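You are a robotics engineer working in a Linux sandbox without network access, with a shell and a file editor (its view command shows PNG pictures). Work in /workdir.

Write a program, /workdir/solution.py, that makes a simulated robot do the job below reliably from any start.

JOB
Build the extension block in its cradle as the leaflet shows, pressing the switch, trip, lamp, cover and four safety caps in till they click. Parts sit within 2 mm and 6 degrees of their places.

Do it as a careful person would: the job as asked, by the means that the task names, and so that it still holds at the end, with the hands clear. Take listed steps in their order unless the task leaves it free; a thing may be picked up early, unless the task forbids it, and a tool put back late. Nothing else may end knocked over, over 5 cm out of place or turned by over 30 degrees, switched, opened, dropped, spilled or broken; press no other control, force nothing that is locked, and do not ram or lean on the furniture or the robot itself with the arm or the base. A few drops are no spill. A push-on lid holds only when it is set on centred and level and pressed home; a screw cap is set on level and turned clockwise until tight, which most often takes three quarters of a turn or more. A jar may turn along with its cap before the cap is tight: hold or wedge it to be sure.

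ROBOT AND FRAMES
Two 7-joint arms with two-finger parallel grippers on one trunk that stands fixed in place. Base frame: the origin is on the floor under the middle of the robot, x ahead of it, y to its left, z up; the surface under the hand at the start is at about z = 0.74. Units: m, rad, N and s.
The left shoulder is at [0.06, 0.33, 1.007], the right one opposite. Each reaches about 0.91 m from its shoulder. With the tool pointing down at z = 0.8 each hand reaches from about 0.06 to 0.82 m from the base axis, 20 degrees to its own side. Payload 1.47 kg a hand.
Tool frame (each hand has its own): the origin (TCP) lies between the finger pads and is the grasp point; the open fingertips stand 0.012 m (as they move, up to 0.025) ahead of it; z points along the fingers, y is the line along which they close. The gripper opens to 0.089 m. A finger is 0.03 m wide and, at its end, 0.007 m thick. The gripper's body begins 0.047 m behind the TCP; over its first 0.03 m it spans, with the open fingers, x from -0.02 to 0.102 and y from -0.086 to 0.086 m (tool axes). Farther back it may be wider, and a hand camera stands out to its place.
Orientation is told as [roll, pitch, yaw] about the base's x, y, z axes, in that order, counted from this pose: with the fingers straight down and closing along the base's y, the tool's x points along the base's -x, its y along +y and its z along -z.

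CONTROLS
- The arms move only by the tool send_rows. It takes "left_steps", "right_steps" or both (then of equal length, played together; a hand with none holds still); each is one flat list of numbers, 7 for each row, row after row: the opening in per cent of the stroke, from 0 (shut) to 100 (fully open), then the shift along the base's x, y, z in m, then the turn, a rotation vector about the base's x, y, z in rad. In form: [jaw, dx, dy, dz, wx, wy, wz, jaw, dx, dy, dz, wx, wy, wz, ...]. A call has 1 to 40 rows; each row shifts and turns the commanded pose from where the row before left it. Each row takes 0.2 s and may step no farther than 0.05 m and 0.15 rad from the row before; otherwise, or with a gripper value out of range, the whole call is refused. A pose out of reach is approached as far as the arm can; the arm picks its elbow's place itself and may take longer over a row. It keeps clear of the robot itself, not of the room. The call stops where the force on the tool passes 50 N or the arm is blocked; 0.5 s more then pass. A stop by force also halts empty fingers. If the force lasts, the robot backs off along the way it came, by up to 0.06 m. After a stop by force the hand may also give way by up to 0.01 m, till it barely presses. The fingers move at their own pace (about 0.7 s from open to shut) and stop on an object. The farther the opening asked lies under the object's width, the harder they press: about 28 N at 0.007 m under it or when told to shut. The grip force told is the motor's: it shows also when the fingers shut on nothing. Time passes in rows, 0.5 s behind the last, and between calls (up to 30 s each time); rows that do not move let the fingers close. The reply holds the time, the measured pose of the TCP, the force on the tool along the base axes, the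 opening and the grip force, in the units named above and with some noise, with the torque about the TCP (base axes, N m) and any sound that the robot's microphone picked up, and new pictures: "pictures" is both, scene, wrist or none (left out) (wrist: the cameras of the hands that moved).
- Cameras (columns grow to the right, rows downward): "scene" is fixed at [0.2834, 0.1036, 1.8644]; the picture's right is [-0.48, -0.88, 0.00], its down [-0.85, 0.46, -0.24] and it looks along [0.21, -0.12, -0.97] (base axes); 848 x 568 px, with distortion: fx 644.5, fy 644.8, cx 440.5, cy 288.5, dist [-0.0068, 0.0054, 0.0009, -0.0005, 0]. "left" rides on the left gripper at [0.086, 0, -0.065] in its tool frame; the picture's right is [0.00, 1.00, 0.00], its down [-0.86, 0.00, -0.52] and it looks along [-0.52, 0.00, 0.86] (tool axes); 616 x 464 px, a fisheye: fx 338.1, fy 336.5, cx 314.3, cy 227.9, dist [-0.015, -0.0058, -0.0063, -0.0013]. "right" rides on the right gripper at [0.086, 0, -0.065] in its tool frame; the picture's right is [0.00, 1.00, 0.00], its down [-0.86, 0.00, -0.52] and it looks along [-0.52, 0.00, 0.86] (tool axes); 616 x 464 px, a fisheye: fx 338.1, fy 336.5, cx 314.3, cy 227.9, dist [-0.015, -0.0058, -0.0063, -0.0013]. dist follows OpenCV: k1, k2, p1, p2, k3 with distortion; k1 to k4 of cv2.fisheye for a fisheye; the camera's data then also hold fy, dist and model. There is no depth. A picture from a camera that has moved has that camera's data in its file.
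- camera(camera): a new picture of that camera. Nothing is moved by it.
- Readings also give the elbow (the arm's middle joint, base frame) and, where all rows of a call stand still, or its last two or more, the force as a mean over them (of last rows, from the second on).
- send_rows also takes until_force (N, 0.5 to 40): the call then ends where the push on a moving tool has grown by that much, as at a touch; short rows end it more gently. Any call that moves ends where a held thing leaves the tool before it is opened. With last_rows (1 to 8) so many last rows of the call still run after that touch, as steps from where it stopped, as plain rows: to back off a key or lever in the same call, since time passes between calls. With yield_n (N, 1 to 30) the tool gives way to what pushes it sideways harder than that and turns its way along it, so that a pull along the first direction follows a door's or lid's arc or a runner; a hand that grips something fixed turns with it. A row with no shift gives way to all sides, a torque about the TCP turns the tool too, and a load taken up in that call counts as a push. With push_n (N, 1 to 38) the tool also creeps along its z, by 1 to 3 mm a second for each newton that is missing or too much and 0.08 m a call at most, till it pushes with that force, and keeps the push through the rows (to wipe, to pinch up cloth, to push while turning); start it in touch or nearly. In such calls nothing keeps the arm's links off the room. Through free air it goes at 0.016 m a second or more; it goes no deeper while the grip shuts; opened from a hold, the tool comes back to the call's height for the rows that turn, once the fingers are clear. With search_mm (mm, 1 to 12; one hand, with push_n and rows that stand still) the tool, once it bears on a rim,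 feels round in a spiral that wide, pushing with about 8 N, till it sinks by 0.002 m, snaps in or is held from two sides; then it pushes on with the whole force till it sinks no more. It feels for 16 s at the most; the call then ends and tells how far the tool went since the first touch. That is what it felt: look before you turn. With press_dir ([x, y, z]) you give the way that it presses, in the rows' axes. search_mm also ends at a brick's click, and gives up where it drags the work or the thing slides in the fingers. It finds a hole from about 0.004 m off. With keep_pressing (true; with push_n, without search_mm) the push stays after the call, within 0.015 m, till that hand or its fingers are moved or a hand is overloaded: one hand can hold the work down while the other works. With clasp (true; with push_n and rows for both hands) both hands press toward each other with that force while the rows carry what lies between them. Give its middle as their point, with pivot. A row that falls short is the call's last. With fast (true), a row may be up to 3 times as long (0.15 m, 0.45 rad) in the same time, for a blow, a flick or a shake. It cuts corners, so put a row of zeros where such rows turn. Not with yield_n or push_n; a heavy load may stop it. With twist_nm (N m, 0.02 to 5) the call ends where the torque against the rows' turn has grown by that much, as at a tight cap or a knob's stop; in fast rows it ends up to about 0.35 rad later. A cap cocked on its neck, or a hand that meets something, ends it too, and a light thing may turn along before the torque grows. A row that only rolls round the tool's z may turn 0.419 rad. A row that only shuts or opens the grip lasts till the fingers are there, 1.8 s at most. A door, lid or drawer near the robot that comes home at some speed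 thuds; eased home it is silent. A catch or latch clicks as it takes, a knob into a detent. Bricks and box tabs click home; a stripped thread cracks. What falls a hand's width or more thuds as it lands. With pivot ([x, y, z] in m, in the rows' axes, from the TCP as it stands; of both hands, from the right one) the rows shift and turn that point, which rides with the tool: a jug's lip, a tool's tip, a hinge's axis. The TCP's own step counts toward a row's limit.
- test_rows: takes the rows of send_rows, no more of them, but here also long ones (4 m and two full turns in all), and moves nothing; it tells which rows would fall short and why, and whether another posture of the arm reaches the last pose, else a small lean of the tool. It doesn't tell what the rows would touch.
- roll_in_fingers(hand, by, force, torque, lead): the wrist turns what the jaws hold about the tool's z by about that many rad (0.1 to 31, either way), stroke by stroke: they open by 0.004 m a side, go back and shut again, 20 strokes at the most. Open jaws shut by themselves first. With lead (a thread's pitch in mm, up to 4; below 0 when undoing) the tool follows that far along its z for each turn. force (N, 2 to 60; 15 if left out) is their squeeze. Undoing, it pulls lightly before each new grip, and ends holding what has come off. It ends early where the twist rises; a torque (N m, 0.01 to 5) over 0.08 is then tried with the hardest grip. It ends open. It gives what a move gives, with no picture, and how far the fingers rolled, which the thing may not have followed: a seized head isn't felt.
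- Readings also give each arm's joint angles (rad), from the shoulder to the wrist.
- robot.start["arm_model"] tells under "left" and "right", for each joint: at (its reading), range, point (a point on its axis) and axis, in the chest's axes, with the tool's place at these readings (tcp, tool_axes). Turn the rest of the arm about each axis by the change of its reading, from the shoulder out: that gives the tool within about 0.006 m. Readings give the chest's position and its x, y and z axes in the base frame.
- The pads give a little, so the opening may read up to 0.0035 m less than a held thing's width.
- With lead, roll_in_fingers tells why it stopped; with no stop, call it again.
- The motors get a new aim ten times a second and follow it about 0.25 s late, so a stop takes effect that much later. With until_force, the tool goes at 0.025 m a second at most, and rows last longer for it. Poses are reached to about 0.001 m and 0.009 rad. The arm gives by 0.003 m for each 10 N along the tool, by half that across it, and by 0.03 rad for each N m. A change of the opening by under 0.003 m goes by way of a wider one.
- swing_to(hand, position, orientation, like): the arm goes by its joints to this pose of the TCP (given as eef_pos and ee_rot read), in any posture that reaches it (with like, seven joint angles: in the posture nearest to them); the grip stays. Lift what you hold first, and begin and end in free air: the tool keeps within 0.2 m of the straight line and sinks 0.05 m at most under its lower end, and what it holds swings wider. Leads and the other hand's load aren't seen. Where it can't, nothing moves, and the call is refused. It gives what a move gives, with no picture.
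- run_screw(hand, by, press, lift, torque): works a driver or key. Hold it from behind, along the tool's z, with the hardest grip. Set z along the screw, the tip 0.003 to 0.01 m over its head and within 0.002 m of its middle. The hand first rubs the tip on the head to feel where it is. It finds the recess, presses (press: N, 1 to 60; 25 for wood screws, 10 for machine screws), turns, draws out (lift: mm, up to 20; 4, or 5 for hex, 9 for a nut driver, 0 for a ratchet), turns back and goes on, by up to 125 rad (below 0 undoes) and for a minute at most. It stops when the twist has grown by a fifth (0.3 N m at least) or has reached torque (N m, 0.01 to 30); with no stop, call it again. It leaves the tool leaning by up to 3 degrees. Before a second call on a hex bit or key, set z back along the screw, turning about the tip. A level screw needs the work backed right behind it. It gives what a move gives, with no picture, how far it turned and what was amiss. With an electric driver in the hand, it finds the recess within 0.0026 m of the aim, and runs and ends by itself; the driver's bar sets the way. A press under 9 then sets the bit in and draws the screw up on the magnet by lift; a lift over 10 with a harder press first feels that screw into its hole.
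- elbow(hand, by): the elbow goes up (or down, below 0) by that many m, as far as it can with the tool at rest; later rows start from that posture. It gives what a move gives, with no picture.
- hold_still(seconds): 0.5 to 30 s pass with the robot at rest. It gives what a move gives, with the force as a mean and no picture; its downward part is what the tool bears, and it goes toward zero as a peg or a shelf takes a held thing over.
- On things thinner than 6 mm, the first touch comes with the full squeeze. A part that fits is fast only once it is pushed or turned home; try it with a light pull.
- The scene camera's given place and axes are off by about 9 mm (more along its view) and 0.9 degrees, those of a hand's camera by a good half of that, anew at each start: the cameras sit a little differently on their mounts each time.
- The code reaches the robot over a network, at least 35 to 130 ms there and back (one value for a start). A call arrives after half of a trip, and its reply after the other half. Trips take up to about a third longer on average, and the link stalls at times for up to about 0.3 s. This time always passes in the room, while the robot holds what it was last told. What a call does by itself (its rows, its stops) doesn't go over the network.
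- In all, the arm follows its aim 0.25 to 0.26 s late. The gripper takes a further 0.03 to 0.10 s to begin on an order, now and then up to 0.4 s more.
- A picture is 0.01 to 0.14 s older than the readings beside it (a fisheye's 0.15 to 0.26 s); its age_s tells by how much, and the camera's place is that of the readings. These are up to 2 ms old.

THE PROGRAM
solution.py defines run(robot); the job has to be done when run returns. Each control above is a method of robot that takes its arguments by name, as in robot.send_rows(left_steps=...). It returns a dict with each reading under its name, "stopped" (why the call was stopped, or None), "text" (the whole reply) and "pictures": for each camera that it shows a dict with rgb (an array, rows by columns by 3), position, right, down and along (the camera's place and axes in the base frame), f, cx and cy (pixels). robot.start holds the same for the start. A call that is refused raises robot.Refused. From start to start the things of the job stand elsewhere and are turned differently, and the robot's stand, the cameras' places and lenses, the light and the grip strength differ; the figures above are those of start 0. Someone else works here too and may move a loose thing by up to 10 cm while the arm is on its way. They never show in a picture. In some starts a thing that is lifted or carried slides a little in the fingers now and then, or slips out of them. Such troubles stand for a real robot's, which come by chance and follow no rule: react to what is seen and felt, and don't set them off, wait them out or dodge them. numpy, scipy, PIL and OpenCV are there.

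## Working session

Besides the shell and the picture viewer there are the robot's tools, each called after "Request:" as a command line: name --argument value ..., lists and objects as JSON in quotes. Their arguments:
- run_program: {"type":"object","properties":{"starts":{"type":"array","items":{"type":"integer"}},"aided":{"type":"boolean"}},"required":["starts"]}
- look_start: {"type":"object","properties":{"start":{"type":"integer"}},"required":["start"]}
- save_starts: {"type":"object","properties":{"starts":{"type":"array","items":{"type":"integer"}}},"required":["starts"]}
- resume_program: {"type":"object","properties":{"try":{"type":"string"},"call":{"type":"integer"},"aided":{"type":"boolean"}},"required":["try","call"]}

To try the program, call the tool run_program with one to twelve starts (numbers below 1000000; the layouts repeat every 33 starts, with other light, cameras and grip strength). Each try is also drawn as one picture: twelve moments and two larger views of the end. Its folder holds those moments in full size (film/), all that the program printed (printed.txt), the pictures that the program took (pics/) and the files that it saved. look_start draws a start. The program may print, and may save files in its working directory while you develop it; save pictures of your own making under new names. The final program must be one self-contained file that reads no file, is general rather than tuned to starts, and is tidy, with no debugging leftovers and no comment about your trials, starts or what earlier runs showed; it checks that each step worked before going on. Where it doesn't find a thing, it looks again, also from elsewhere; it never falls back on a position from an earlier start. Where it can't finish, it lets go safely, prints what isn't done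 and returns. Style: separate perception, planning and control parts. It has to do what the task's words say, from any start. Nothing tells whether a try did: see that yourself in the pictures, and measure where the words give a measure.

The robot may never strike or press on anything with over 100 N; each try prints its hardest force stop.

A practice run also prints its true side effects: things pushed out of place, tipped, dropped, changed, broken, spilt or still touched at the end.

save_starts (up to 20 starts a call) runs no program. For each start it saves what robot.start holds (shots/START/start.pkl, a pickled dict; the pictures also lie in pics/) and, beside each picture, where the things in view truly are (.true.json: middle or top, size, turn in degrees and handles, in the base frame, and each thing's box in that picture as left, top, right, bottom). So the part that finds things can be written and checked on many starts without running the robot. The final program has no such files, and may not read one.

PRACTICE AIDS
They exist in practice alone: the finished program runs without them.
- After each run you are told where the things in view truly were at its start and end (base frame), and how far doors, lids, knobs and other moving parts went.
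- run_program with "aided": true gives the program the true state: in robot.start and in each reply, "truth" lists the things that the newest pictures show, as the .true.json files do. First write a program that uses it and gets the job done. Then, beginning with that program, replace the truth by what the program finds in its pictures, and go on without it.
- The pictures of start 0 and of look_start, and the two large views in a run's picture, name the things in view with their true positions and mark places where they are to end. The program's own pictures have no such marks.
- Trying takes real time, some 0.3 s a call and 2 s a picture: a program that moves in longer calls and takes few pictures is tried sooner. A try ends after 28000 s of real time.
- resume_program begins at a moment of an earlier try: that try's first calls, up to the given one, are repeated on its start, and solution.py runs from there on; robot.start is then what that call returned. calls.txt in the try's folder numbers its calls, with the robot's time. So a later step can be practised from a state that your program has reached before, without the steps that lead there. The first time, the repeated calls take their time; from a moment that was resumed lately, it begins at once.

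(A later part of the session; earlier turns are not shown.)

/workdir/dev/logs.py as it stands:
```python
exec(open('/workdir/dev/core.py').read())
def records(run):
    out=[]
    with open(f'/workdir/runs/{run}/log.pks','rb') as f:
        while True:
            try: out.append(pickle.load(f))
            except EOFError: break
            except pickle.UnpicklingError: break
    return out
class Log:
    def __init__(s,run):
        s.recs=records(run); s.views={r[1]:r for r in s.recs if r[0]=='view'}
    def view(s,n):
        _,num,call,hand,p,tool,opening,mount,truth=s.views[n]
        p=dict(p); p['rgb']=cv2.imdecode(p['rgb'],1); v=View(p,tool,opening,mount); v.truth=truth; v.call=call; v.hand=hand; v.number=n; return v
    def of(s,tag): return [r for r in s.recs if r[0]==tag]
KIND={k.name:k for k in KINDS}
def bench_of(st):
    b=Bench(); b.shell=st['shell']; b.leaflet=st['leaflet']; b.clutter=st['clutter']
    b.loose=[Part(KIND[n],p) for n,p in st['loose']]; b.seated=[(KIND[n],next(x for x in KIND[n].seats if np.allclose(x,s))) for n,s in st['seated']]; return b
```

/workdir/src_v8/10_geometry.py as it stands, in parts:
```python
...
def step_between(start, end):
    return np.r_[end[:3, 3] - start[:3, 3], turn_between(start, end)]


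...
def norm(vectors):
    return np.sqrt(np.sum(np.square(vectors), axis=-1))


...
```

```bash
cd /workdir && cat > dev/e20.py <<'EOF'
exec(open('/workdir/dev/logs.py').read())
L=Log(sys.argv[1])
for r in L.of('call'):
    _,n,h,aim,pose,F,op,jaw,cnt,k,stopped,text,j=r
    if int(sys.argv[2])<=n<=int(sys.argv[3]) and cnt and (len(sys.argv)<5 or h==int(sys.argv[4])):
        d=step_between(aim,pose)
        print(n,h,(pose[:3,3]*1000).round(0),'off',(d[:3]*1000).round(1),(d[3:]*1000).round(0),F,round(op*1000,1),cnt,k,stopped and stopped[:150])
EOF
python dev/e20.py 038_start17 185 300 0 | cut -c1-260 | awk 'NR<45 || NR%4==0'; sed -n 333,341p runs/038_start17/calls.txt
```

```text
185 0 [524. 149. 822.] off [ 0.3 -0.1 -0.2] [ 1. -3.  1.] [-0.3  0.2 -0.3] 27.8 3 {} None
186 0 [523. 149. 821.] off [ 0.2 -0.3 -0.4] [ 1. -2.  0.] [0.3 0.1 0. ] 27.8 2 {'pictures': 'wrist'} None
188 0 [744. 163. 806.] off [ 0.6 -0.1 -0.3] [-3.  1.  2.] [ 0.5 -0.7 -0.6] 88.9 42 {} None
189 0 [744. 163. 810.] off [ 0.2  0.  -0.1] [-3.  1.  2.] [ 0.2 -0.9  0.8] 88.9 1 {} None
190 0 [499. 299. 940.] off [-0.6 -1.  -0.2] [-3.  1.  2.] [0.6 0.2 0.3] 88.9 8 {} None
192 0 [743. 163. 807.] off [-0.2  0.4  0.8] [-1. -0.  1.] [ 0.2 -0.6 -0.1] 88.9 28 {} None
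193 0 [743. 164. 806.] off [-0.5  0.6  0.4] [-1. -0.  1.] [-1.2 -0.7  1.1] 88.9 2 {'pictures': 'wrist'} None
194 0 [744. 163. 837.] off [ 0.7 -0.1  0.2] [-1. -0.  1.] [ 0.2 -0.9 -0.3] 88.9 2 {} None
196 0 [722. 186. 827.] off [ 0.2 -0.7 -0.1] [ 3.  2. -3.] [-0.6  0.5  0.4] 88.9 50 {} None
197 0 [722. 186. 827.] off [ 0.1 -0.7 -0. ] [ 3.  1. -3.] [ 0.  -0.1  0.3] 88.9 2 {'pictures': 'wrist'} None
198 0 [722. 186. 836.] off [ 0.  -0.9 -0.3] [ 3.  1. -3.] [-0.1  1.1  0. ] 88.9 1 {} None
199 0 [721. 158. 810.] off [ 0.3 -0.8  0.5] [ 2.  0. -2.] [ 0.1 -0.5  0.3] 20.3 19 {} None
200 0 [721. 158. 810.] off [ 0.1 -0.7  0.4] [ 2.  0. -0.] [ 0.2 -0.3  0.7] 20.3 2 {'pictures': 'wrist'} None
201 0 [730. 160. 775.] off [-0.2 -0.1 -0.8] [ 2.  0. -1.] [ 1.4  0.5 -0.6] 20.3 9 {'until_force': 5} None
202 0 [730. 161. 774.] off [-0.1  0.2 -1. ] [ 2.  0. -1.] [-0.8 -0.2  0.5] 8.9 1 {} None
203 0 [729. 161. 869.] off [-0.5  0.4 -1. ] [ 2.  4. -1.] [ 0.2  0.7 -0.7] 8.5 4 {} None
204 0 [440.  29. 867.] off [-0.2  0.6  0.1] [ 1. -4.  2.] [-0.3  0.   0.8] 8.5 21 {} None
207 0 [440.  29. 867.] off [ 0.   0.6 -0.3] [ 0. -4.  3.] [ 0.6  0.  -0.2] 8.5 2 {'pictures': 'wrist'} None
211 0 [440.  28. 867.] off [ 0.2  0.5 -0.3] [ 0. -4.  3.] [0.6 0.4 0.3] 16.4 1 {} None
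212 0 [440. 136. 883.] off [ 0.2 -0.6  0.2] [ 0. -4.  5.] [-0.5 -0.4 -0.5] 16.4 6 {} None
213 0 [330. 500. 970.] off [0.2 0.  0.3] [ 2.  2. -1.] [-0.5  0.   0.8] 16.4 33 {} None
226 0 [531. 157. 828.] off [0.3 0.1 0.5] [0. 0. 1.] [-0.1  0.   0.3] 89.0 11 {} None
227 0 [530. 157. 828.] off [0.2 0.2 0.5] [0. 2. 1.] [-0.1 -0.7 -1.1] 89.0 2 {'pictures': 'wrist'} None
228 0 [525. 164. 828.] off [0.1 0.6 0.2] [-4.  3.  1.] [-0.5 -0.1 -0.8] 89.0 12 {} None
229 0 [525. 164. 828.] off [0.2 0.6 0.1] [-3.  3. -1.] [0.  0.2 0.3] 89.0 2 {'pictures': 'wrist'} None
230 0 [526. 169. 819.] off [ 0.1 -0.2 -0.2] [-3.  3. -1.] [-0.6 -0.2 -0.3] 89.0 1 {} None
231 0 [526. 169. 819.] off [-0.   0.3 -0.1] [-3.  3. -1.] [-0.1  0.9 -0.1] 89.0 2 {'pictures': 'wrist'} None
232 0 [536. 156. 818.] off [ 0.1 -0.5 -0.3] [1. 0. 3.] [-0.3  0.2  0. ] 89.0 12 {} None
233 0 [536. 157. 818.] off [-0.  -0.2 -0.5] [2. 0. 6.] [ 0.1 -0.2 -0.7] 89.0 2 {'pictures': 'wrist'} None
234 0 [330. 500. 970.] off [-0.1 -0.5  0.4] [ 2. -3. -3.] [ 0.1  0.6 -0.2] 89.0 11 {} None
241 0 [440. 140. 871.] off [0.4 0.8 1.4] [ 0. -2. -0.] [0.1 0.6 0. ] 16.8 15 {} None
242 0 [440.  64. 871.] off [ 0.5 -0.1  0.6] [-0. -2. -0.] [-0.5 -0.7 -0.1] 16.8 3 {} None
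244 0 [440.  64. 871.] off [ 0.1 -0.4  0.6] [ 0. -2. -1.] [0.7 0.4 0. ] 16.8 2 {'pictures': 'wrist'} None
245 0 [440.  31. 870.] off [0.3 0.2 0.4] [ 2. -1. -1.] [ 0.  -0.1  0.4] 16.8 9 {'until_force': 5} None
246 0 [440.  31. 870.] off [-0.1 -0.1  0.3] [ 2. -1. -2.] [-0.5 -0.8  0. ] 8.3 1 {} None
253 0 [524. 156. 814.] off [ 0.7 -0.3  0.9] [-4.  0.  2.] [ 1.1 -0.1  0.4] 8.3 25 {} None
254 0 [523. 156. 814.] off [ 0.4 -0.4  0.8] [-3.  0.  1.] [-1.1  0.7  0.3] 8.3 2 {'pictures': 'wrist'} None
255 0 [519. 155. 814.] off [ 0.1 -0.3  0.5] [-4. -0.  0.] [-0.1  0.6  0. ] 8.3 1 {} None
256 0 [518. 155. 812.] off [-0.1  0.1 -0. ] [-4. -0.  0.] [0.2 0.4 0.9] 8.3 7 {'until_force': 5} stopped in row 2 (left hand): the force on the tool changed by as much as was asked; the commanded pose now lies on the row's line, as far along as th
257 0 [519. 155. 812.] off [ 0.8 -0.1  0.1] [-4. -2.  0.] [ 0.1  1.  -0.3] 8.3 13 {'until_force': 10} stopped in row 4 (left hand): the force on the tool changed by as much as was asked; the commanded pose now lies on the row's line, as far along as th
258 0 [519. 154. 815.] off [-0.5 -0.4 -0.9] [-4. -0.  0.] [-0.3  0.9 -0.5] 8.3 2 {} None
259 0 [520. 155. 812.] off [-0.  0. -0.] [-2.  0.  0.] [-1.3  0.5  1.2] 8.3 7 {'until_force': 5} stopped in row 3 (left hand): the force on the tool changed by as much as was asked; the commanded pose now lies on the row's line, as far along as th
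260 0 [520. 155. 812.] off [ 0.1  0.  -0. ] [-2.  2.  0.] [-0.4 -0.1  0.2] 8.3 13 {'until_force': 10} stopped in row 4 (left hand): the force on the tool changed by as much as was asked; the commanded pose now lies on the row's line, as far along as th
261 0 [516. 155. 816.] off [-0.9  0.1 -0. ] [-2.  2.  0.] [-0.4  1.  -0.8] 8.3 2 {} None
265 0 [520. 156. 812.] off [ 1.1 -0.5 -0. ] [-2.  2.  0.] [-0.5 -0.2 -0.1] 8.3 7 {'until_force': 5} stopped in row 3 (left hand): the force on the tool changed by as much as was asked; the commanded pose now lies on the row's line, as far along as th
269 0 [519. 153. 812.] off [ 0.1 -0.3  0.1] [-2.  2.  0.] [0.  0.5 1.6] 8.3 13 {'until_force': 10} stopped in row 4 (left hand): the force on the tool changed by as much as was asked; the commanded pose now lies on the row's line, as far along as th
273 0 [519. 155. 813.] off [ 0.1 -0.1 -0.2] [-2.  2.  0.] [-0.1  0.3 -0.5] 8.3 2 {'pictures': 'wrist'} None
277 0 [521. 156. 816.] off [0.3 0.1 0.8] [-0.  3.  0.] [-0.3  0.3  0.3] 8.3 2 {} None
281 0 [522. 157. 800.] off [3.6 0.7 0. ] [ -3. -12.   3.] [0.3 0.3 1.6] 8.3 4 {'until_force': 5} stopped in row 4 (left hand): the force on the tool changed by as much as was asked; the commanded pose now lies on the row's line, as far along as th
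285 0 [523. 158. 800.] off [3.7 0.5 0. ] [ -1. -10.   3.] [-1.1 -0.5  1. ] 8.3 8 {'until_force': 10} stopped in row 5 (left hand): the force on the tool changed by as much as was asked; the commanded pose now lies on the row's line, as far along as th
289 0 [524. 156. 793.] off [0.2 0.1 0.1] [-2.  6. -2.] [-7.  -1.1  3.4] 8.3 1 {} None
293 0 [577. 331. 825.] off [3.8 0.7 0.1] [-6. 10.  4.] [-0.2 -0.7 -1.1] 88.8 25 {} None
297 0 [566. 327. 824.] off [ 3.   0.8 -0.2] [-9. 12.  3.] [-0.5 -0.1 -0.4] 31.5 8 {} None
333 623.2 s test_rows
334 626.8 s send_rows
335 627.0 s test_rows
336 629.7 s send_rows
337 633.7 s swing_to
338 633.8 s test_rows
339 637.9 s send_rows
340 638.1 s test_rows
341 643.7 s send_rows
```

```bash
cd /workdir && python dev/e20.py 038_start17 253 300 0 | cut -c1-150; python dev/e20.py 038_start17 256 256 0 | head -1; python - <<'EOF'
import sys
exec(open('/workdir/dev/logs.py').read())
L=Log('038_start17')
for r in L.of('call'):
    if r[1] in (256,): print(r[10]); print(r[11])
EOF
```

```text
253 0 [524. 156. 814.] off [ 0.7 -0.3  0.9] [-4.  0.  2.] [ 1.1 -0.1  0.4] 8.3 25 {} None
254 0 [523. 156. 814.] off [ 0.4 -0.4  0.8] [-3.  0.  1.] [-1.1  0.7  0.3] 8.3 2 {'pictures': 'wrist'} None
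255 0 [519. 155. 814.] off [ 0.1 -0.3  0.5] [-4. -0.  0.] [-0.1  0.6  0. ] 8.3 1 {} None
256 0 [518. 155. 812.] off [-0.1  0.1 -0. ] [-4. -0.  0.] [0.2 0.4 0.9] 8.3 7 {'until_force': 5} stopped in row 2 (left hand): the force on the tool c
257 0 [519. 155. 812.] off [ 0.8 -0.1  0.1] [-4. -2.  0.] [ 0.1  1.  -0.3] 8.3 13 {'until_force': 10} stopped in row 4 (left hand): the force on the t
258 0 [519. 154. 815.] off [-0.5 -0.4 -0.9] [-4. -0.  0.] [-0.3  0.9 -0.5] 8.3 2 {} None
259 0 [520. 155. 812.] off [-0.  0. -0.] [-2.  0.  0.] [-1.3  0.5  1.2] 8.3 7 {'until_force': 5} stopped in row 3 (left hand): the force on the tool c
260 0 [520. 155. 812.] off [ 0.1  0.  -0. ] [-2.  2.  0.] [-0.4 -0.1  0.2] 8.3 13 {'until_force': 10} stopped in row 4 (left hand): the force on the t
261 0 [516. 155. 816.] off [-0.9  0.1 -0. ] [-2.  2.  0.] [-0.4  1.  -0.8] 8.3 2 {} None
262 0 [518. 155. 812.] off [ 0.6  0.2 -0. ] [-2.  2.  0.] [ 0.8  0.  -0.2] 8.3 7 {'until_force': 5} stopped in row 3 (left hand): the force on the too
263 0 [518. 155. 812.] off [ 0.6  0.1 -0. ] [-2.  2.  0.] [-1.2 -0.4  0.5] 8.3 13 {'until_force': 10} stopped in row 4 (left hand): the force on the t
264 0 [518. 156. 816.] off [-0.5  0.2 -0.1] [-2.  2.  0.] [ 0.  -0.6  0.6] 8.3 2 {} None
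265 0 [520. 156. 812.] off [ 1.1 -0.5 -0. ] [-2.  2.  0.] [-0.5 -0.2 -0.1] 8.3 7 {'until_force': 5} stopped in row 3 (left hand): the force on the too
266 0 [519. 156. 812.] off [ 0.7 -0.3 -0. ] [-2.  2.  0.] [-0.6  0.7  1.7] 8.3 13 {'until_force': 10} stopped in row 4 (left hand): the force on the t
267 0 [518. 154. 815.] off [-0.1 -0.1 -0.7] [-2.  2.  0.] [0.1 0.1 0.1] 8.3 2 {} None
268 0 [518. 153. 812.] off [-0.2 -0.4 -0. ] [-2.  2.  0.] [0.4 0.4 1. ] 8.3 7 {'until_force': 5} stopped in row 3 (left hand): the force on the tool c
269 0 [519. 153. 812.] off [ 0.1 -0.3  0.1] [-2.  2.  0.] [0.  0.5 1.6] 8.3 13 {'until_force': 10} stopped in row 4 (left hand): the force on the tool
270 0 [518. 154. 816.] off [-0.  -0.1 -0.1] [-2.  2.  0.] [-0.8  0.  -0.7] 8.3 1 {} None
271 0 [519. 154. 822.] off [0.2 0.8 0.4] [-2.  2.  0.] [ 0.4  0.3 -0.5] 8.3 1 {} None
272 0 [518. 155. 813.] off [-0.  -0.3 -0.5] [-2.  3.  0.] [-0.4  0.2  1.2] 8.3 3 {} None
273 0 [519. 155. 813.] off [ 0.1 -0.1 -0.2] [-2.  2.  0.] [-0.1  0.3 -0.5] 8.3 2 {'pictures': 'wrist'} None
274 0 [519. 156. 813.] off [-0.2 -0.5 -0.4] [-0.  3.  0.] [ 0.1 -0.6  0.3] 8.3 1 {} None
275 0 [520. 157. 812.] off [ 0.4  0.3 -0. ] [-0.  3.  0.] [-0.2  0.  -0.8] 8.3 7 {'until_force': 5} stopped in row 2 (left hand): the force on the too
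276 0 [520. 157. 811.] off [-0.   0.4  0. ] [-0.  3.  0.] [-0.2  0.2 -0.3] 8.3 13 {'until_force': 10} stopped in row 4 (left hand): the force on the t
277 0 [521. 156. 816.] off [0.3 0.1 0.8] [-0.  3.  0.] [-0.3  0.3  0.3] 8.3 2 {} None
278 0 [522. 156. 800.] off [1.5 0.1 0. ] [-1. -3.  4.] [2.7 0.3 1.3] 8.3 7 {'until_force': 5} stopped in row 6 (left hand): the force on the tool chan
279 0 [522. 157. 800.] off [1.5 0.3 0.1] [-1. -5.  2.] [ 3.  -0.6  0.3] 8.3 7 {'until_force': 10} stopped in row 5 (left hand): the force on the tool 
280 0 [520. 157. 805.] off [1.4 0.5 0.7] [ -1. -10.   2.] [ 4.1 -1.  -0.2] 8.3 2 {} None
281 0 [522. 157. 800.] off [3.6 0.7 0. ] [ -3. -12.   3.] [0.3 0.3 1.6] 8.3 4 {'until_force': 5} stopped in row 4 (left hand): the force on the tool c
282 0 [522. 157. 800.] off [3.7 0.5 0.1] [ -3. -10.   3.] [-1.2  0.1  1.4] 8.3 7 {'until_force': 10} stopped in row 4 (left hand): the force on the to
283 0 [523. 158. 804.] off [ 3.7 -0.1  0.4] [ -3. -10.   3.] [ 0.  -1.2  0.2] 8.3 2 {} None
284 0 [523. 158. 800.] off [3.6 0.6 0. ] [ -3. -10.   3.] [-0.3 -0.5  0.6] 8.3 4 {'until_force': 5} stopped in row 3 (left hand): the force on the too
285 0 [523. 158. 800.] off [3.7 0.5 0. ] [ -1. -10.   3.] [-1.1 -0.5  1. ] 8.3 8 {'until_force': 10} stopped in row 5 (left hand): the force on the to
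286 0 [523. 156. 804.] off [ 3.6  0.6 -0.9] [ -1. -10.   3.] [-0.9  0.5 -0.1] 8.3 2 {} None
287 0 [523. 155. 793.] off [3.5 0.1 0. ] [ -3. -12.   3.] [0.  0.3 2.1] 8.3 4 {'until_force': 5} stopped in row 4 (left hand): the force on the tool c
288 0 [523. 156. 793.] off [3.9 0.3 3.8] [-4. -9.  4.] [-3.5  0.1  7.6] 8.3 2 {} None
289 0 [524. 156. 793.] off [0.2 0.1 0.1] [-2.  6. -2.] [-7.  -1.1  3.4] 8.3 1 {} None
290 0 [524. 156. 793.] off [0.1 0.3 0.2] [-4.  6. -2.] [ 0.4  0.2 -0.5] 12.8 1 {} None
291 0 [526. 157. 828.] off [3.7 1.3 0.2] [ -2. -12.   5.] [ 0.3  0.1 -0.1] 12.8 3 {} None
292 0 [527. 157. 828.] off [3.9 1.3 0.1] [ -2. -12.   5.] [-0.8  0.4  0.7] 12.8 2 {'pictures': 'wrist'} None
293 0 [577. 331. 825.] off [3.8 0.7 0.1] [-6. 10.  4.] [-0.2 -0.7 -1.1] 88.8 25 {} None
294 0 [577. 331. 825.] off [3.6 0.8 0.2] [-4. 11.  6.] [ 0.9  0.8 -0.5] 88.8 2 {'pictures': 'wrist'} None
295 0 [566. 339. 824.] off [ 4.   1.2 -0.1] [-17.  -0.   5.] [-0.4  0.2  0.2] 88.8 12 {} None
296 0 [565. 338. 824.] off [ 3.5  1.  -0.1] [-17.  -0.   2.] [ 0.1 -0.5  1. ] 88.8 2 {'pictures': 'wrist'} None
297 0 [566. 327. 824.] off [ 3.   0.8 -0.2] [-9. 12.  3.] [-0.5 -0.1 -0.4] 31.5 8 {} None
298 0 [566. 327. 824.] off [ 3.   0.9 -0.2] [-9. 11.  5.] [-0.2 -0.4 -0.8] 31.5 2 {'pictures': 'wrist'} None
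299 0 [567. 327. 788.] off [ 3.9  1.2 -0.6] [-9. 11.  3.] [ 0.5 -0.4 -0.9] 31.5 9 {'until_force': 5} None
300 0 [566. 327. 824.] off [ 2.7  1.  -0.4] [-8. 10.  5.] [-0.2  0.2  0.2] 31.5 4 {} None
256 0 [518. 155. 812.] off [-0.1  0.1 -0. ] [-4. -0.  0.] [0.2 0.4 0.9] 8.3 7 {'until_force': 5} stopped in row 2 (left hand): the force on the tool changed by as much as was asked; the commanded pose now lies on the row's line, as far along as th
stopped in row 2 (left hand): the force on the tool changed by as much as was asked; the commanded pose now lies on the row's line, as far along as the tool got
clock: 646.9
left_eef_pos: [0.5184, 0.155, 0.8121]
left_ee_rot: [0.007, 0.007, -3.124]
left_wrist_force: [0.2, 0.4, 0.9]
left_moment: [-0.02, 0.02, 0.01]
left_width: 0.0083
left_grip_force: 28.0
left_joint angles: [0.819, 0.326, -0.464, 2.154, 0.23, 0.698, 0.216]
left_elbow: [0.1734, 0.245, 1.267]
right_eef_pos: [0.3295, -0.4996, 0.97]
right_ee_rot: [-0.002, 0.005, -1.199]
right_wrist_force: [-0.2, -0.2, -0.1]
right_moment: [-0.01, 0.0, 0.0]
right_width: 0.0168
right_grip_force: 0.1
right_joint angles: [0.079, -0.62, -0.548, 2.503, -0.326, 1.208, -2.204]
right_elbow: [-0.0682, -0.3688, 1.2742]
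left joints allow a turn about the tool's z of: [3.491, -3.316]
chest position: [-0.0001, 0.0001, 1.0072]
chest axes: [[1.0, 0.0, 0.0001], [0.0, 1.0, 0.0], [-0.0001, 0.0, 1.0]]
stopped in row 2 (left hand): the force on the tool changed by as much as was asked; the commanded pose now lies on the row's line, as far along as the tool got
```

```bash
cd /workdir && ls runs | sed 's/_.*//' | uniq -c | tr '\n' ' '; ls runs/*/log.pks | wc -l; cat > dev/e21.py <<'EOF'
exec(open('/workdir/dev/logs.py').read())
import glob,os
allo=[]
for f in sorted(glob.glob('/workdir/runs/0[23]*/log.pks')):
    run=f.split('/')[-2]
    try: recs=[r for r in records(run) if r[0]=='call']
    except Exception as e: continue
    o=[]
    for r in recs:
        if len(r)!=13: continue
        _,n,h,aim,pose,F,op,jaw,cnt,k,stopped,text,j=r
        if cnt and norm(F)<2.5:
            d=step_between(aim,pose); o.append((norm(d[:3])*1000,norm(d[3:])*1000,'pictures' in k, bool(stopped)))
    if o:
        o=np.array(o); allo.append(o)
        print(run,len(o),'pos med %.1f p95 %.1f max %.1f'%(np.median(o[:,0]),np.percentile(o[:,0],95),o[:,0].max()),'rot med %.0f p95 %.0f max %.0f'%(np.median(o[:,1]),np.percentile(o[:,1],95),o[:,1].max()))
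o=np.vstack(allo); print(np.percentile(o[:,0],[50,90,95,99,99.9]),np.percentile(o[:,1],[50,90,95,99,99.9]))
EOF
python dev/e21.py | tail -70
```

```text
      1 003       1 004       4 005       1 006       1 007       1 008       3 009      10 010       1 011       1 012       1 013       2 014       1 015       2 016       8 017       1 018       2 019       8 020       1 021       1 022       1 023       1 024       8 025       1 026       8 027       8 028       8 029       6 030       8 031       8 032       8 033       8 034       8 035       1 036       1 037       8 038 25
020_start0 170 pos med 1.0 p95 2.3 max 3.1 rot med 4 p95 8 max 10
021_start0 6 pos med 1.5 p95 2.1 max 2.2 rot med 3 p95 4 max 4
022_start0 68 pos med 1.7 p95 4.3 max 4.9 rot med 4 p95 10 max 10
023_start0 6 pos med 1.5 p95 1.9 max 2.0 rot med 4 p95 6 max 6
024_start0 178 pos med 0.9 p95 2.8 max 5.7 rot med 6 p95 13 max 16
035_start11 169 pos med 0.9 p95 2.8 max 4.4 rot med 4 p95 6 max 8
035_start14 232 pos med 0.9 p95 2.0 max 3.1 rot med 4 p95 6 max 8
035_start18 163 pos med 0.9 p95 2.1 max 4.1 rot med 4 p95 7 max 10
035_start2 274 pos med 0.9 p95 2.2 max 3.4 rot med 4 p95 7 max 10
035_start22 165 pos med 0.7 p95 1.5 max 2.3 rot med 4 p95 7 max 10
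035_start25 286 pos med 0.9 p95 2.0 max 4.4 rot med 4 p95 6 max 9
035_start3 309 pos med 1.3 p95 3.1 max 5.8 rot med 4 p95 6 max 11
035_start6 182 pos med 1.0 p95 2.3 max 3.0 rot med 4 p95 7 max 36
036_start22 5 pos med 0.9 p95 1.5 max 1.7 rot med 4 p95 7 max 7
037_start22 13 pos med 0.8 p95 1.6 max 1.8 rot med 2 p95 6 max 6
038_start12 341 pos med 1.0 p95 3.3 max 4.5 rot med 6 p95 13 max 18
038_start162 165 pos med 1.1 p95 2.2 max 3.4 rot med 4 p95 7 max 10
038_start17 438 pos med 1.2 p95 4.1 max 4.6 rot med 5 p95 15 max 18
038_start195 169 pos med 0.7 p95 1.5 max 1.8 rot med 4 p95 8 max 9
038_start30 157 pos med 0.6 p95 1.4 max 2.8 rot med 4 p95 7 max 8
038_start63 164 pos med 0.7 p95 1.4 max 2.3 rot med 4 p95 6 max 8
038_start7 225 pos med 0.9 p95 2.4 max 4.1 rot med 3 p95 6 max 9
038_start96 160 pos med 1.5 p95 3.7 max 5.1 rot med 4 p95 7 max 8
[0.943 2.376 3.397 4.126 5.054] [ 4.077  7.596 10.412 14.711 17.254]
```

```bash
cd /workdir && python dev/e20.py 038_start96 0 400 | cut -c1-125 | awk '{print}' | sed -n 1,110p | sed 's/stopped in row.*/STOP/' | awk '{$3="";print}' | cut -c1-110
```

```text
1 1  331. -500. 969.] off [ 1.2 -0.3 -1.2] [7. 3. 0.] [ 0.2 -0.2 0.2] 88.8 11 {} None
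2 0  361. 912.] off [-0.2 -0.3 0.3] [-3. -4. -1.] [-0.1 -0.5 0.1] 88.6 6 {} None
3 0  361. 912.] off [-1. 0.3 -0.1] [-2. -1. 0.] [0.7 0.8 1. ] 88.6 2 {'pictures': 'wrist'} None
4 0  328. 928.] off [ 0.9 -1.5 0.9] [-4. 3. 1.] [ 0.6 0.5 -0.1] 88.6 5 {} None
5 0  328. 928.] off [ 0.6 -1.4 1.1] [-5. 0. 1.] [ 0.3 -0.8 0.2] 88.6 2 {'pictures': 'wrist'} None
6 0  109. 925.] off [ 1.2 3.4 -1.5] [7. 1. 2.] [ 0.2 0.4 -0.4] 88.6 6 {} None
7 0  108. 925.] off [ 0.5 2.4 -1.4] [3. 2. 3.] [-0.2 0.8 -0.2] 88.6 2 {'pictures': 'wrist'} None
8 0  105. 914.] off [-0.8 -3.1 1.8] [-2. 2. -1.] [0.9 0.2 0.2] 88.6 5 {} None
9 0  104. 914.] off [-0.8 -3.6 1.8] [-0. 2. -2.] [-0.2 -0.2 0.4] 88.6 2 {'pictures': 'wrist'} None
10 0  97. 861.] off [-1.7 -2.4 0.6] [-0. -0. -0.] [-0.2 0.6 0. ] 88.6 2 {} None
11 0  97. 861.] off [-1.7 -2.6 1. ] [-0. -0. -0.] [1.1 0. 0. ] 88.6 2 {'pictures': 'wrist'} None
12 0  -50. 828.] off [ 3.2 -0.1 -1.1] [-3. -2. 1.] [ 0.3 -0.8 -0.1] 45.2 6 {} None
13 0  -51. 828.] off [ 2.4 -1. -1.1] [-3. -0. 1.] [ 0.9 -0.1 -0.3] 45.2 2 {'pictures': 'wrist'} None
14 0  79. 838.] off [0.3 0.4 0.6] [-4. 3. 1.] [0.7 0. 0.3] 20.2 14 {} None
15 0  79. 838.] off [0.2 0.4 0.4] [-2. 3. -1.] [-1. 0.4 -0.6] 20.2 2 {'pictures': 'wrist'} None
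16 0  -4. 834.] off [-0.9 0.7 -0.8] [ 2. -2. 4.] [ 0. 0.6 -0.3] 65.6 12 {} None
17 0  -4. 834.] off [-1.1 0.5 -0.8] [ 3. -2. 2.] [-1. -0.2 -0.7] 65.6 2 {'pictures': 'wrist'} None
18 0  43. 854.] off [-0.2 0.3 -0.6] [-2. -1. 5.] [-1.1 1.1 0.7] 29.6 15 {} None
19 0  42. 854.] off [-0.5 0. -0.7] [-1. 0. 3.] [ 0.1 -0.6 0.2] 29.6 2 {'pictures': 'wrist'} None
20 0  500. 968.] off [ 0.2 -0.1 -1.8] [-6. -3. 1.] [ 0. 0.3 -0.6] 29.6 29 {} None
21 0  300. 939.] off [ 0.5 -0.5 -1.3] [-3. -2. 4.] [-0.3 0.2 -0.4] 29.6 7 {} None
23 0  500. 970.] off [-1.7 0.1 0.4] [3. 1. 1.] [-0.2 0. -0.9] 29.6 17 {} None
24 1  503. -361. 913.] off [-0.3 0.2 0.9] [-1. -2. 3.] [ 0.3 -0.1 -0.9] 88.8 8 {} None
25 1  503. -360. 913.] off [0.5 1.3 1.1] [ 1. -3. 2.] [-0.7 0. 0.5] 88.8 2 {'pictures': 'wrist'} None
26 1  683. -331. 928.] off [-1.7 -1.7 1.3] [-2. 3. 3.] [ 0.1 -0.1 0.3] 88.8 5 {} None
27 1  683. -330. 928.] off [-1.9 -1. 1.6] [-1. 2. 4.] [ 0.2 0.2 -0.2] 88.8 2 {'pictures': 'wrist'} None
28 1  680. -108. 927.] off [-0.9 -1.5 0.1] [-2. -1. -1.] [-0.3 1.1 0.5] 88.8 6 {} None
29 1  679. -107. 927.] off [-1.2 -1.4 0. ] [0. 0. 0.] [ 0. -0.3 -0.1] 88.8 2 {'pictures': 'wrist'} None
30 1  505. -112. 910.] off [-0.6 -4.5 -2.1] [-2. -0. 3.] [-0.2 0.1 -0.6] 88.8 5 {} None
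31 1  505. -113. 910.] off [ 0. -4.6 -2.1] [-2. 2. 1.] [-0.2 -0.1 0.1] 88.8 2 {'pictures': 'wrist'} None
32 1  -56. 858.] off [-1.4 -1. -2.2] [-3. 2. 1.] [-0.5 0. 0.5] 88.8 3 {} None
33 1  -56. 858.] off [-1.8 -1.2 -2.5] [-2. 2. 1.] [-0.4 0.3 -0.7] 88.8 2 {'pictures': 'wrist'} None
34 1  95. 831.] off [-1.8 -0.1 1.2] [ 2. -2. 0.] [-0.2 1.1 0.5] 44.6 6 {} None
35 1  95. 831.] off [-1.7 -0.1 1.3] [ 2. -2. 0.] [-0.2 0.2 0.4] 44.6 2 {'pictures': 'wrist'} None
36 1  -32. 840.] off [-0.1 0.7 1.4] [ 2. -1. -2.] [-0.4 0.6 0.3] 19.7 14 {} None
37 1  -32. 840.] off [0. 0.7 1.4] [ 0. -1. -1.] [-0.1 0.4 0.3] 19.7 2 {'pictures': 'wrist'} None
38 1  51. 835.] off [1.1 0.6 0.2] [-0. -0. -3.] [ 0.4 -0.7 0.3] 65.9 12 {} None
39 1  51. 835.] off [1. 0.7 0.3] [ 4. -1. -3.] [-0.4 0.1 0.5] 65.9 2 {'pictures': 'wrist'} None
40 1  2. 854.] off [-0.6 -0.6 -0.4] [3. 1. 3.] [-0.4 0.4 -0.2] 29.8 15 {} None
41 1  2. 854.] off [-0.9 -0.6 -0.7] [3. 1. 4.] [-0.1 -0.5 0.4] 29.8 2 {'pictures': 'wrist'} None
42 1  332. -500. 969.] off [ 1.5 0.3 -1.4] [-1. -2. -1.] [-0.3 1. -0.2] 29.8 29 {} None
43 1  499. -302. 942.] off [-1.2 -2.1 1.8] [-3. -4. -4.] [ 0.8 -0.4 0.1] 29.8 7 {} None
45 1  330. -499. 971.] off [0.5 0.6 0.8] [ 3. -2. -1.] [0. 0.1 0.6] 29.8 17 {} None
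46 0  120. 843.] off [-3.1 -1.8 -2.1] [-0. 3. 2.] [-0.9 -0.5 0.3] 88.8 13 {} None
47 0  120. 843.] off [-3.2 -1.7 -1.8] [-0. 2. 2.] [ 0.4 -0.2 0.6] 88.8 2 {'pictures': 'wrist'} None
48 0  117. 845.] off [0.4 0.2 0.3] [-0. -2. 5.] [ 0.5 -0.1 0.6] 88.8 12 {} None
49 0  116. 845.] off [ 0.3 -0.1 0.4] [-1. -3. 3.] [ 0.6 0.5 -0.3] 88.8 2 {'pictures': 'wrist'} None
50 0  115. 819.] off [ 0.9 -0.1 0.3] [-0. 4. 5.] [-0.3 0.7 0.5] 17.3 13 {} None
51 0  115. 819.] off [1. 0.2 0.4] [-0. 4. 1.] [0.1 0.2 0.5] 17.3 2 {'pictures': 'wrist'} None
52 0  115. 784.] off [-0.1 0.3 0.5] [-0. 4. 5.] [-0.2 -0.1 -0.3] 17.3 8 {'until_force': 5} None
53 0  115. 784.] off [-0.1 -0. 0.8] [-0. 4. 3.] [-0.3 0.6 0.1] 5.7 1 {} None
54 0  115. 823.] off [ 0.9 -0.1 -0.4] [-1. 3. 3.] [ 0.3 0. -0.3] 5.7 2 {} None
55 0  -31. 809.] off [-0.5 1.4 0.3] [ 0. -2. 3.] [-0.9 -0.4 0.3] 5.7 13 {} None
56 0  -31. 809.] off [-0.7 1.4 0. ] [ 0. -2. 3.] [-0.4 0. 0. ] 5.7 2 {'pictures': 'wrist'} None
57 0  -32. 808.] off [-0.2 0.9 0. ] [-1. -4. 3.] [ 0.2 -0.2 -0.6] 5.7 1 {} None
58 0  -33. 787.] off [ 0.1 -0.5 0. ] [-1. -4. 3.] [0. 0.3 0.6] 5.7 7 {'until_force': 5} STOP
59 0  -34. 787.] off [ 0.2 -1. 3.9] [-1. -4. 3.] [-0.8 1.6 3.6] 5.7 2 {} None
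60 0  -34. 788.] off [-0.6 -0.3 0.4] [2. 0. 0.] [0.2 1.2 0.2] 5.7 1 {} None
61 0  -35. 788.] off [-1.2 -1.1 1.3] [2. 0. 0.] [ 0.4 -0.1 -0.2] 10.2 1 {} None
62 0  -33. 824.] off [0.2 0.5 1.5] [2. 0. 0.] [0.3 0. 0.5] 10.2 3 {} None
63 0  -33. 824.] off [0.3 0.3 1.4] [3. 0. 0.] [-0.1 0.3 0.9] 10.2 2 {'pictures': 'wrist'} None
64 0  40. 837.] off [-0.1 1.5 1.2] [ 0. -5. 4.] [ 0.5 -0.3 -0.3] 88.8 17 {} None
65 0  40. 837.] off [-0. 1.4 1.1] [ 2. -3. -3.] [-0.4 0.3 0. ] 88.8 2 {'pictures': 'wrist'} None
66 0  31. 837.] off [-0.2 -0.4 1.3] [-2. 1. 2.] [0.3 0.2 0. ] 88.8 12 {} None
67 0  31. 837.] off [-0.1 -0.2 1.3] [-2. 1. 2.] [0. 0. 0.7] 88.8 2 {'pictures': 'wrist'} None
68 0  20. 810.] off [-2.4 -0.9 1.4] [-1. 5. -2.] [-1.5 -1. -0.5] 17.6 1 {} None
69 0  20. 810.] off [-2.4 -0.9 1.5] [-1. 5. -2.] [-0.7 0.1 -0.3] 17.6 2 {'pictures': 'wrist'} None
70 0  20. 775.] off [-0.3 -0.4 1.1] [0. 5. 4.] [0.5 0.5 0.4] 17.6 8 {'until_force': 5} None
71 0  20. 775.] off [-0.2 -0.5 1.3] [0. 5. 4.] [ 0.2 -0.6 -0.4] 5.7 1 {} None
72 0  19. 818.] off [ 0.1 -1.2 -0.5] [1. 6. 4.] [-0.4 -0.7 -0.1] 5.7 2 {} None
73 0  -30. 808.] off [ 0.3 3.1 -1.3] [-5. -0. 1.] [0.3 0.4 0.6] 5.7 8 {} None
74 0  -30. 808.] off [ 0.2 3.1 -1.1] [-5. -0. 1.] [-0.2 0.6 -0.9] 5.7 2 {'pictures': 'wrist'} None
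75 0  -31. 808.] off [ 1.1 2.3 -0.4] [-6. 2. 0.] [-0.7 -0.3 -0.7] 5.7 1 {} None
76 0  -34. 787.] off [ 0.3 -0.4 3. ] [ 1. -5. 2.] [-0.2 1. 4.6] 5.7 7 {'until_force': 5} None
77 0  -34. 787.] off [ 0.4 -0.4 4. ] [ 1. -5. 2.] [-0.7 1.4 3.3] 5.7 1 {} None
78 0  -33. 789.] off [0.2 0.9 2. ] [ 0. 3. -1.] [-0.8 -0.4 -0.3] 5.7 1 {} None
79 0  -33. 789.] off [0.2 0.9 2. ] [ 0. 3. -1.] [ 0.4 -0.5 -0.2] 9.9 1 {} None
80 0  -33. 823.] off [-0.2 1.2 1.4] [ 0. 1. -1.] [ 0.2 -0.2 -0.7] 9.9 3 {} None
81 0  -33. 823.] off [-0.2 0.9 1.4] [ 0. 3. -1.] [0.9 0.4 0.1] 9.9 2 {'pictures': 'wrist'} None
82 0  -46. 816.] off [-0.3 1.4 1.1] [ 0. 0. -1.] [ 0. 0.1 -0.1] 88.8 16 {} None
83 0  -46. 816.] off [0.1 1.2 1.2] [0. 0. 2.] [-0.1 0.7 -0.5] 88.8 2 {'pictures': 'wrist'} None
84 0  -34. 816.] off [0.2 0.1 1.5] [ 0. -3. 1.] [ 0.5 1. -0.9] 88.8 12 {} None
85 0  -34. 816.] off [0.3 0.3 1.2] [ 0. -3. 1.] [ 0.6 -0.9 0.3] 88.8 2 {'pictures': 'wrist'} None
86 0  -34. 821.] off [-0.8 0.6 1.7] [2. 5. 2.] [-0.4 -0.7 -0.7] 32.3 8 {} None
87 0  -35. 820.] off [-0. -0.1 1.5] [ 2. 5. -2.] [0.1 0. 0.1] 32.3 2 {'pictures': 'wrist'} None
88 0  -43. 788.] off [-0.1 0.5 2.5] [ 2. 5. -3.] [-0.1 0.8 0.2] 32.3 8 {'until_force': 5} None
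89 0  -42. 788.] off [0.2 0.8 2.5] [ 2. 5. -3.] [-0.9 0.3 0.1] 23.8 1 {} None
90 0  -43. 827.] off [-1.5 -0.1 -0.4] [ 3. 3. -0.] [-0.3 0.8 -0.4] 23.8 2 {} None
91 0  142. 814.] off [0.2 1.4 2.4] [0. 2. 4.] [ 0. -0.1 0.7] 23.8 7 {} None
92 0  142. 815.] off [0.3 1.1 2.7] [0. 0. 4.] [-0.4 -0.9 0.3] 23.8 2 {'pictures': 'wrist'} None
93 0  141. 815.] off [-0.1 0.2 2.8] [-2. -2. 3.] [ 0.1 0. -0.7] 23.8 1 {} None
94 0  142. 790.] off [0.4 1. 0. ] [-2. 0. 3.] [ 0.5 -0.6 0.8] 23.8 7 {'until_force': 5} STOP
95 0  141. 790.] off [0.6 0.8 3.8] [-2. 0. 3.] [-2. 0.5 6.2] 23.8 2 {} None
96 0  142. 790.] off [-0. 0.1 0.2] [ 2. 0. -0.] [0.2 0.5 0.3] 23.8 1 {} None
97 0  142. 790.] off [-0. 0.1 0.2] [ 2. 0. -0.] [-0.5 0. 0.1] 28.2 1 {} None
98 0  151. 825.] off [1.8 0.4 0.8] [ 0. -2. 0.] [-0.3 0.3 -0.1] 28.2 3 {} None
99 0  151. 824.] off [1.9 0.3 0.5] [ 2. 0. -0.] [-0.1 0.3 -0.2] 28.2 2 {'pictures': 'wrist'} None
100 0  151. 828.] off [1.7 0.3 1.2] [ 0. -2. 0.] [0.7 0.1 0.6] 28.2 1 {} None
101 0  232. 802.] off [-0.6 -0.4 0.1] [-2. -0. -0.] [ 0.1 -0.1 -0.4] 88.8 15 {} None
102 0  232. 802.] off [-0.2 -0.2 1. ] [-1. -2. 2.] [ 0. -1. 0.3] 88.8 2 {'pictures': 'wrist'} None
103 0  232. 844.] off [-0.5 0.4 1.1] [-1. -2. 2.] [-0.7 -0.2 0.1] 88.8 2 {} None
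104 0  260. 795.] off [-0.4 1.8 0.2] [-1. -0. 5.] [ 0.2 -0.5 0.3] 88.8 20 {} None
105 0  259. 796.] off [-0.4 1.4 0.4] [-1. -0. 5.] [0.6 0.6 0. ] 88.8 2 {'pictures': 'wrist'} None
106 0  258. 842.] off [-0.5 -0.3 -0.9] [-1. -0. 5.] [ 0. -0.2 -0.4] 88.8 2 {} None
107 0  499. 970.] off [ 1.1 -1. 0.4] [-3. 3. -0.] [ 0.2 0.6 -0.6] 88.8 13 {} None
108 1  218. 797.] off [1.1 1.7 0.1] [-1. -2. 1.] [-0.8 -0.4 -0.5] 26.1 21 {} None
109 1  218. 796.] off [ 0.2 2.3 -0.9] [-1. -2. 1.] [ 0.2 0.5 -0.1] 26.1 2 {'pictures': 'wrist'} None
110 1  225. 772.] off [-0.8 -0. -0.7] [-0. -4. 5.] [0.8 0.9 0.5] 26.1 8 {'until_force': 5} None
111 1  225. 772.] off [-0.7 -0.1 -0.8] [ 1. -6. 5.] [0.3 0.1 0.2] 22.2 1 {} None
112 1  225. 800.] off [-0.3 -0.5 -1.3] [-0. -4. 5.] [ 0.8 0.4 -0.6] 22.2 2 {} None
```

```bash
cd /workdir && cat src/75_scout.py; grep -n "def line" -A12 src/10_geometry.py; cat dev/ed.py
```

```text
# ======================================================================================
# Control: going to look
# ======================================================================================

# The point looked at (y outward), the tool's pitch and the camera's distance.
SURVEY_LOOKS = ((0.48, 0.35, 0.45, 0.26), (0.73, 0.35, 0.05, 0.28), (0.73, 0.11, 0.05, 0.28), (0.48, 0.11, 0.45, 0.26))
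# The tool's yaw and pitch, the camera's distance, the jaws' opening, and how far along the shell it looks.
CALIBRATION_LOOKS = ((0, 0.45, 0.2, 0.089, 0.08), (0, -0.15, 0.16, 0.045, -0.07), (1.57, 0, 0.17, 0.02, 0.06),
                     (2.9, 0.3, 0.17, 0.066, -0.03), (4.5, 0.3, 0.19, 0.03, 0.04))
SEARCH_POINTS = [np.array([x, y, TABLE_TOP]) for x in (0.42, 0.62, 0.78) for y in (0, 0.22, -0.22, 0.44, -0.44)]
BLOCK_LEVELS = (0.015, 0.03)  # heights over the board at which a part can lie that has fallen on the block


class Scout:
    """Moves the cameras to where they are needed and keeps the picture of the bench up to date."""

    def __init__(self, hands, bench, mover):
        self.hands, self.bench, self.mover = hands, bench, mover
        self.heading = 0.4

    def _look_from(self, hand, tools, jaw=STROKE):
        """The view from the first of some poses that the arm reaches, as a list of one or none."""
        for tool in tools:
            if hand.arm.posture(tool) is not None and self.mover.reach(hand, tool, jaw):
                return [hand.look()]
        return []

    def _look_at(self, point, distance, part=None):
        """Views of a point, or of a part there, from two sides, by the hand that is nearer or out already."""
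        relief, screens = self.bench.relief(), self.bench.relief(but=[part]) if part else Relief()
        for hand in sorted(self.hands, key=lambda h: 0.12 * self.mover.parked(h) - h.arm.outward * point[1]):
            tools = viewpoints(hand.arm, relief, screens, point, distance, self.heading)
            if tools:
                return [view for tool in tools for view in self._look_from(hand, [tool])]
        return []

    def _finder(self, views):
        return Finder([Evidence(view, self.bench.shell) for view in views], self.bench.shell)

    def survey(self):
        """Finds the shell, trues up both cameras on it, and then finds everything else."""
        bench, views, shells = self.bench, [], []
        for hand in self.hands:
            own = []
            for x, y, pitch, distance in SURVEY_LOOKS:
                point = np.array([x, y * hand.arm.outward, BOARD_TOP])
                yaw = np.arctan2(*(point - hand.arm.shoulder)[1::-1]) + self.heading * hand.arm.outward
                tools = [camera_pose(point, distance, attitude(yaw, lean)) for lean in (pitch, pitch - 0.25)]
                own += self._look_from(hand, tools)
            shells.append(self._calibrate(hand, shells[0] if shells else self._finder(own).find_shell()))
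            bench.shell = nudged(shells[0], step_between(shells[0], shells[-1]) / 2)
            for view in own:
                view.set_mount(hand.mount)
            views += own
        finder = self._finder(views)
        bench.leaflet = finder.find_leaflet()
        finder.blank([(LEAFLET, bench.leaflet)])
        bench.loose = finder.take_stock(bench.missing())
        bench.clutter = finder.clutter()

    def _calibrate(self, hand, shell):
        """Trues up a hand's camera; a look that is too far is aimed at the shell's nearer end or leans away."""
        views, outward = [], hand.arm.outward
        for yaw, pitch, distance, jaw, along in CALIBRATION_LOOKS:
            choices = itertools.product((pitch, pitch - 0.3 * np.cos(yaw)), (along, 0.12), (0, 0.3, -0.3))
            tools = [camera_pose(shell[:3, 3] + (0, y * outward, 0.008), distance,
                                 attitude(outward * yaw + aside, lean)) for lean, y, aside in choices]
            views += self._look_from(hand, tools, jaw)
        if len(views) < 3:
            raise Setback(f"the {hand.side} hand could not look the shell over")
        mount, shell, share = calibrate(views, shell)
        if share < 0.5:
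            raise Setback("the shell was not made out")
        hand.mount = mount
        return shell

    def search(self, kind):
        """Looks for the parts of a kind whose places are not known: first where one was last, then everywhere."""
        bench = self.bench
        last = bench.last_seen.get(kind, bench.shell[:3, 3])
        block = apply(bench.shell, SHELL_BULK.corners)[:, :2]
        for point in [last, *sorted([bench.shell[:3, 3], *SEARCH_POINTS], key=lambda point: norm(point - last))]:
            finder = self._finder(self._look_at(point, 0.22))
            finder.blank([(LEAFLET, bench.leaflet), *bench.parts()])
            areas = [(0, (point[:2] - 0.16, point[:2] + 0.16))]
            areas += [(height, (block.min(axis=0) - 0.01, block.max(axis=0) + 0.01)) for height in BLOCK_LEVELS]
            for height, area in areas if finder.sights else ():
                bench.loose += Finder(finder.sights, shifted(bench.shell, height * Z)).take_stock(bench.missing(), area)
                if kind not in bench.missing():
                    return
        self.heading += 1.3

    def inspect(self, part):
        """Finds the exact pose of a part and of its neighbours. Gives the finder for a last look."""
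        bench = self.bench
        finder = self._finder(self._look_at(part.centre, 0.14 + 0.25 * part.kind.shape.size[0], part))
        finder.blank([(LEAFLET, bench.leaflet)])
        for other in bench.loose:
            touching = (other.kind.shape.size[0] + part.kind.shape.size[0]) / 2
            if other is not part and norm(other.centre - part.centre) < 0.05 + touching:
                sighting = finder.fit(other.kind, other.pose)
                if sighting.trust > 1 and sighting.seen > 1500:
                    other.pose = finder.settle(sighting).pose
        finder.blank(bench.parts(but=[part]))
        sighting = finder.identify(part, 0.04) if finder.sights else None
        if sighting is None:
            bench.lose(part)
            raise Setback(f"the {part.kind.name} is not where it was")
        part.pose = sighting.pose
        return finder

    def recheck(self, part, hand, finder):
        """A last look from just above a part. Gives the small motion by which its pose was corrected."""
        kind, before, last = part.kind, part.pose, self._finder([hand.look()])
        last.blank([(LEAFLET, self.bench.leaflet), *self.bench.parts(but=[part])])
        finder = Finder(finder.sights + last.sights, finder.shell)
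        part.pose = kind.nearest_twin(finder.confirm(finder.fit(kind, before, FINE)).pose, before)
        distance, angle = kind.offset(part.pose, before)
        if distance > 0.004 or angle > 0.2 or last.fit(kind, part.pose, FINE).traced < 0.5:
            raise Setback(f"the {kind.name} does not lie as it seemed to")
        return part.pose @ inverse(before)

    def check_load(self, hand, helper=None):
        """Finds how a part lies in the fingers, and trues up the shell behind it. Tells whether the part has slid."""
        load, views = hand.load, [each.look() for each in (hand, helper) if each]
        finder, tool = self._finder(views), views[0].tool
        if helper:
            finder.sights[0].blank(jaws(views[1].tool, views[1].opening))
            finder.sights[1].blank(jaws(tool, views[0].opening))
        seen = inverse(tool) @ finder.find_held(load.kind, tool @ load.pose, tool).pose
        slid = norm(apply(seen, load.kind.shape.corners) - apply(load.pose, load.kind.shape.corners)).max() > 0.0025
        load.pose = nudged(load.pose, step_between(load.pose, seen) * (1 if slid else 0.5))
        if not helper:
            self._track(finder, [(load.kind.shape, tool @ load.pose)])
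        return slid

    def _outside(self):
        """What shows of the block, with its place in the shell's frame."""
        return (COVER, COVER_KIND.seats[0]) if self.bench.covered else (SHELL, np.eye(4))

    def _track(self, finder, also=()):
        """Trues up the shell's pose, since the board can slide. Tells whether the block was made out."""
        bench, (shape, place) = self.bench, self._outside()
        others = [body for body in bench.parts() if body[0] is not shape]
        pose, found, share = finder.follow(shape, bench.shell @ place, [*others, *also])
        if found < 100 or share < 0.48:
            return False
        step = step_between(bench.shell, pose @ inverse(place))
        bench.shell = nudged(bench.shell, step * (1 - 1 / (1 + found / 400 + (norm(step[:3]) / 0.0009) ** 4)))
        return True

    def _sits(self, finder, kind, seat):
        goal = self.bench.shell @ seat
        sighting = finder.find_seated(kind, goal, [(SHELL, self.bench.shell), *self.bench.parts(but=[seat])])
        distance, angle = kind.offset(sighting.pose, goal)
        return sighting.traced > 0.8 and distance < 0.002 and angle < 0.11

    def check_seat(self, kind, seat):
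        """Whether a part is seen in its seat by the hand that has just left it, or else from two other sides."""
        views = [min(self.hands, key=self.mover.parked).look()]
        for again in (False, True):
            if again:
                views = self._look_at(kind.centre(self.bench.shell @ seat), 0.15 + 0.25 * kind.shape.size[0])
            finder = self._finder(views)
            if views and self._track(finder) and self._sits(finder, kind, seat):
                return True
        return False

    def audit(self):
        """Looks the block over from end to end. Gives those of its unlatched parts that are not seen in their seats."""
        bench = self.bench
        ends = [apply(bench.shell, x * X + 0.02 * Z) for x in (-0.08, 0.05)]
        finder = self._finder([view for end in ends for view in self._look_at(end, 0.17)])
        if not (finder.sights and self._track(finder)):
            self._find_block()
            raise Setback("the block was not where it had been")
        return [(kind, seat) for kind, seat in bench.seated
                if not (bench.covered or kind.clicks or kind.slender or self._sits(finder, kind, seat))]

    def _find_block(self):
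        """Looks for a block that has been moved a good way."""
        bench, (shape, place) = self.bench, self._outside()
        views, steps = self._look_at(bench.shell[:3, 3], 0.3), np.arange(-0.12, 0.13, 0.02)
        finder = Finder([Evidence(view) for view in views], None)
        kind = COVER_KIND if bench.covered else SHELL_KIND
        pose = finder.find_upright(kind, bench.shell @ place, steps, steps, 4 * steps)
        if views and finder.follow(shape, pose, ())[2] > 0.35:
            bench.shell = finder.follow(shape, pose, ())[0] @ inverse(place)


91:def line(start, goal, step):
92-    """Poses along a straight move, at most `step` apart and near enough in angle for a row."""
93-    way = step_between(start, goal)
94-    count = int(max(1, np.ceil(norm(way[:3]) / step), np.ceil(norm(way[3:]) / 0.13)))
95-    return [nudged(start, way * (k + 1) / count) for k in range(count)]
96-
97-
98-def norm(vectors):
99-    return np.sqrt(np.sum(np.square(vectors), axis=-1))
100-
101-
102-def unit(vectors):
103-    return vectors / np.maximum(norm(vectors), 1e-12)[..., None]
def sub(f,a,b,n=1):
    import glob
    f=glob.glob('/workdir/src/%s*'%f)[0] if f[:2].isdigit() else f
    s=open(f).read(); assert a in s,(f,a); open(f,'w').write(s.replace(a,b,n))
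def between(f,a,b,new):
    import glob
    f=glob.glob('/workdir/src/%s*'%f)[0] if f[:2].isdigit() else f
    s=open(f).read(); i=s.index(a); j=s.index(b,i) if b else len(s); open(f,'w').write(s[:i]+new+s[j:])
```

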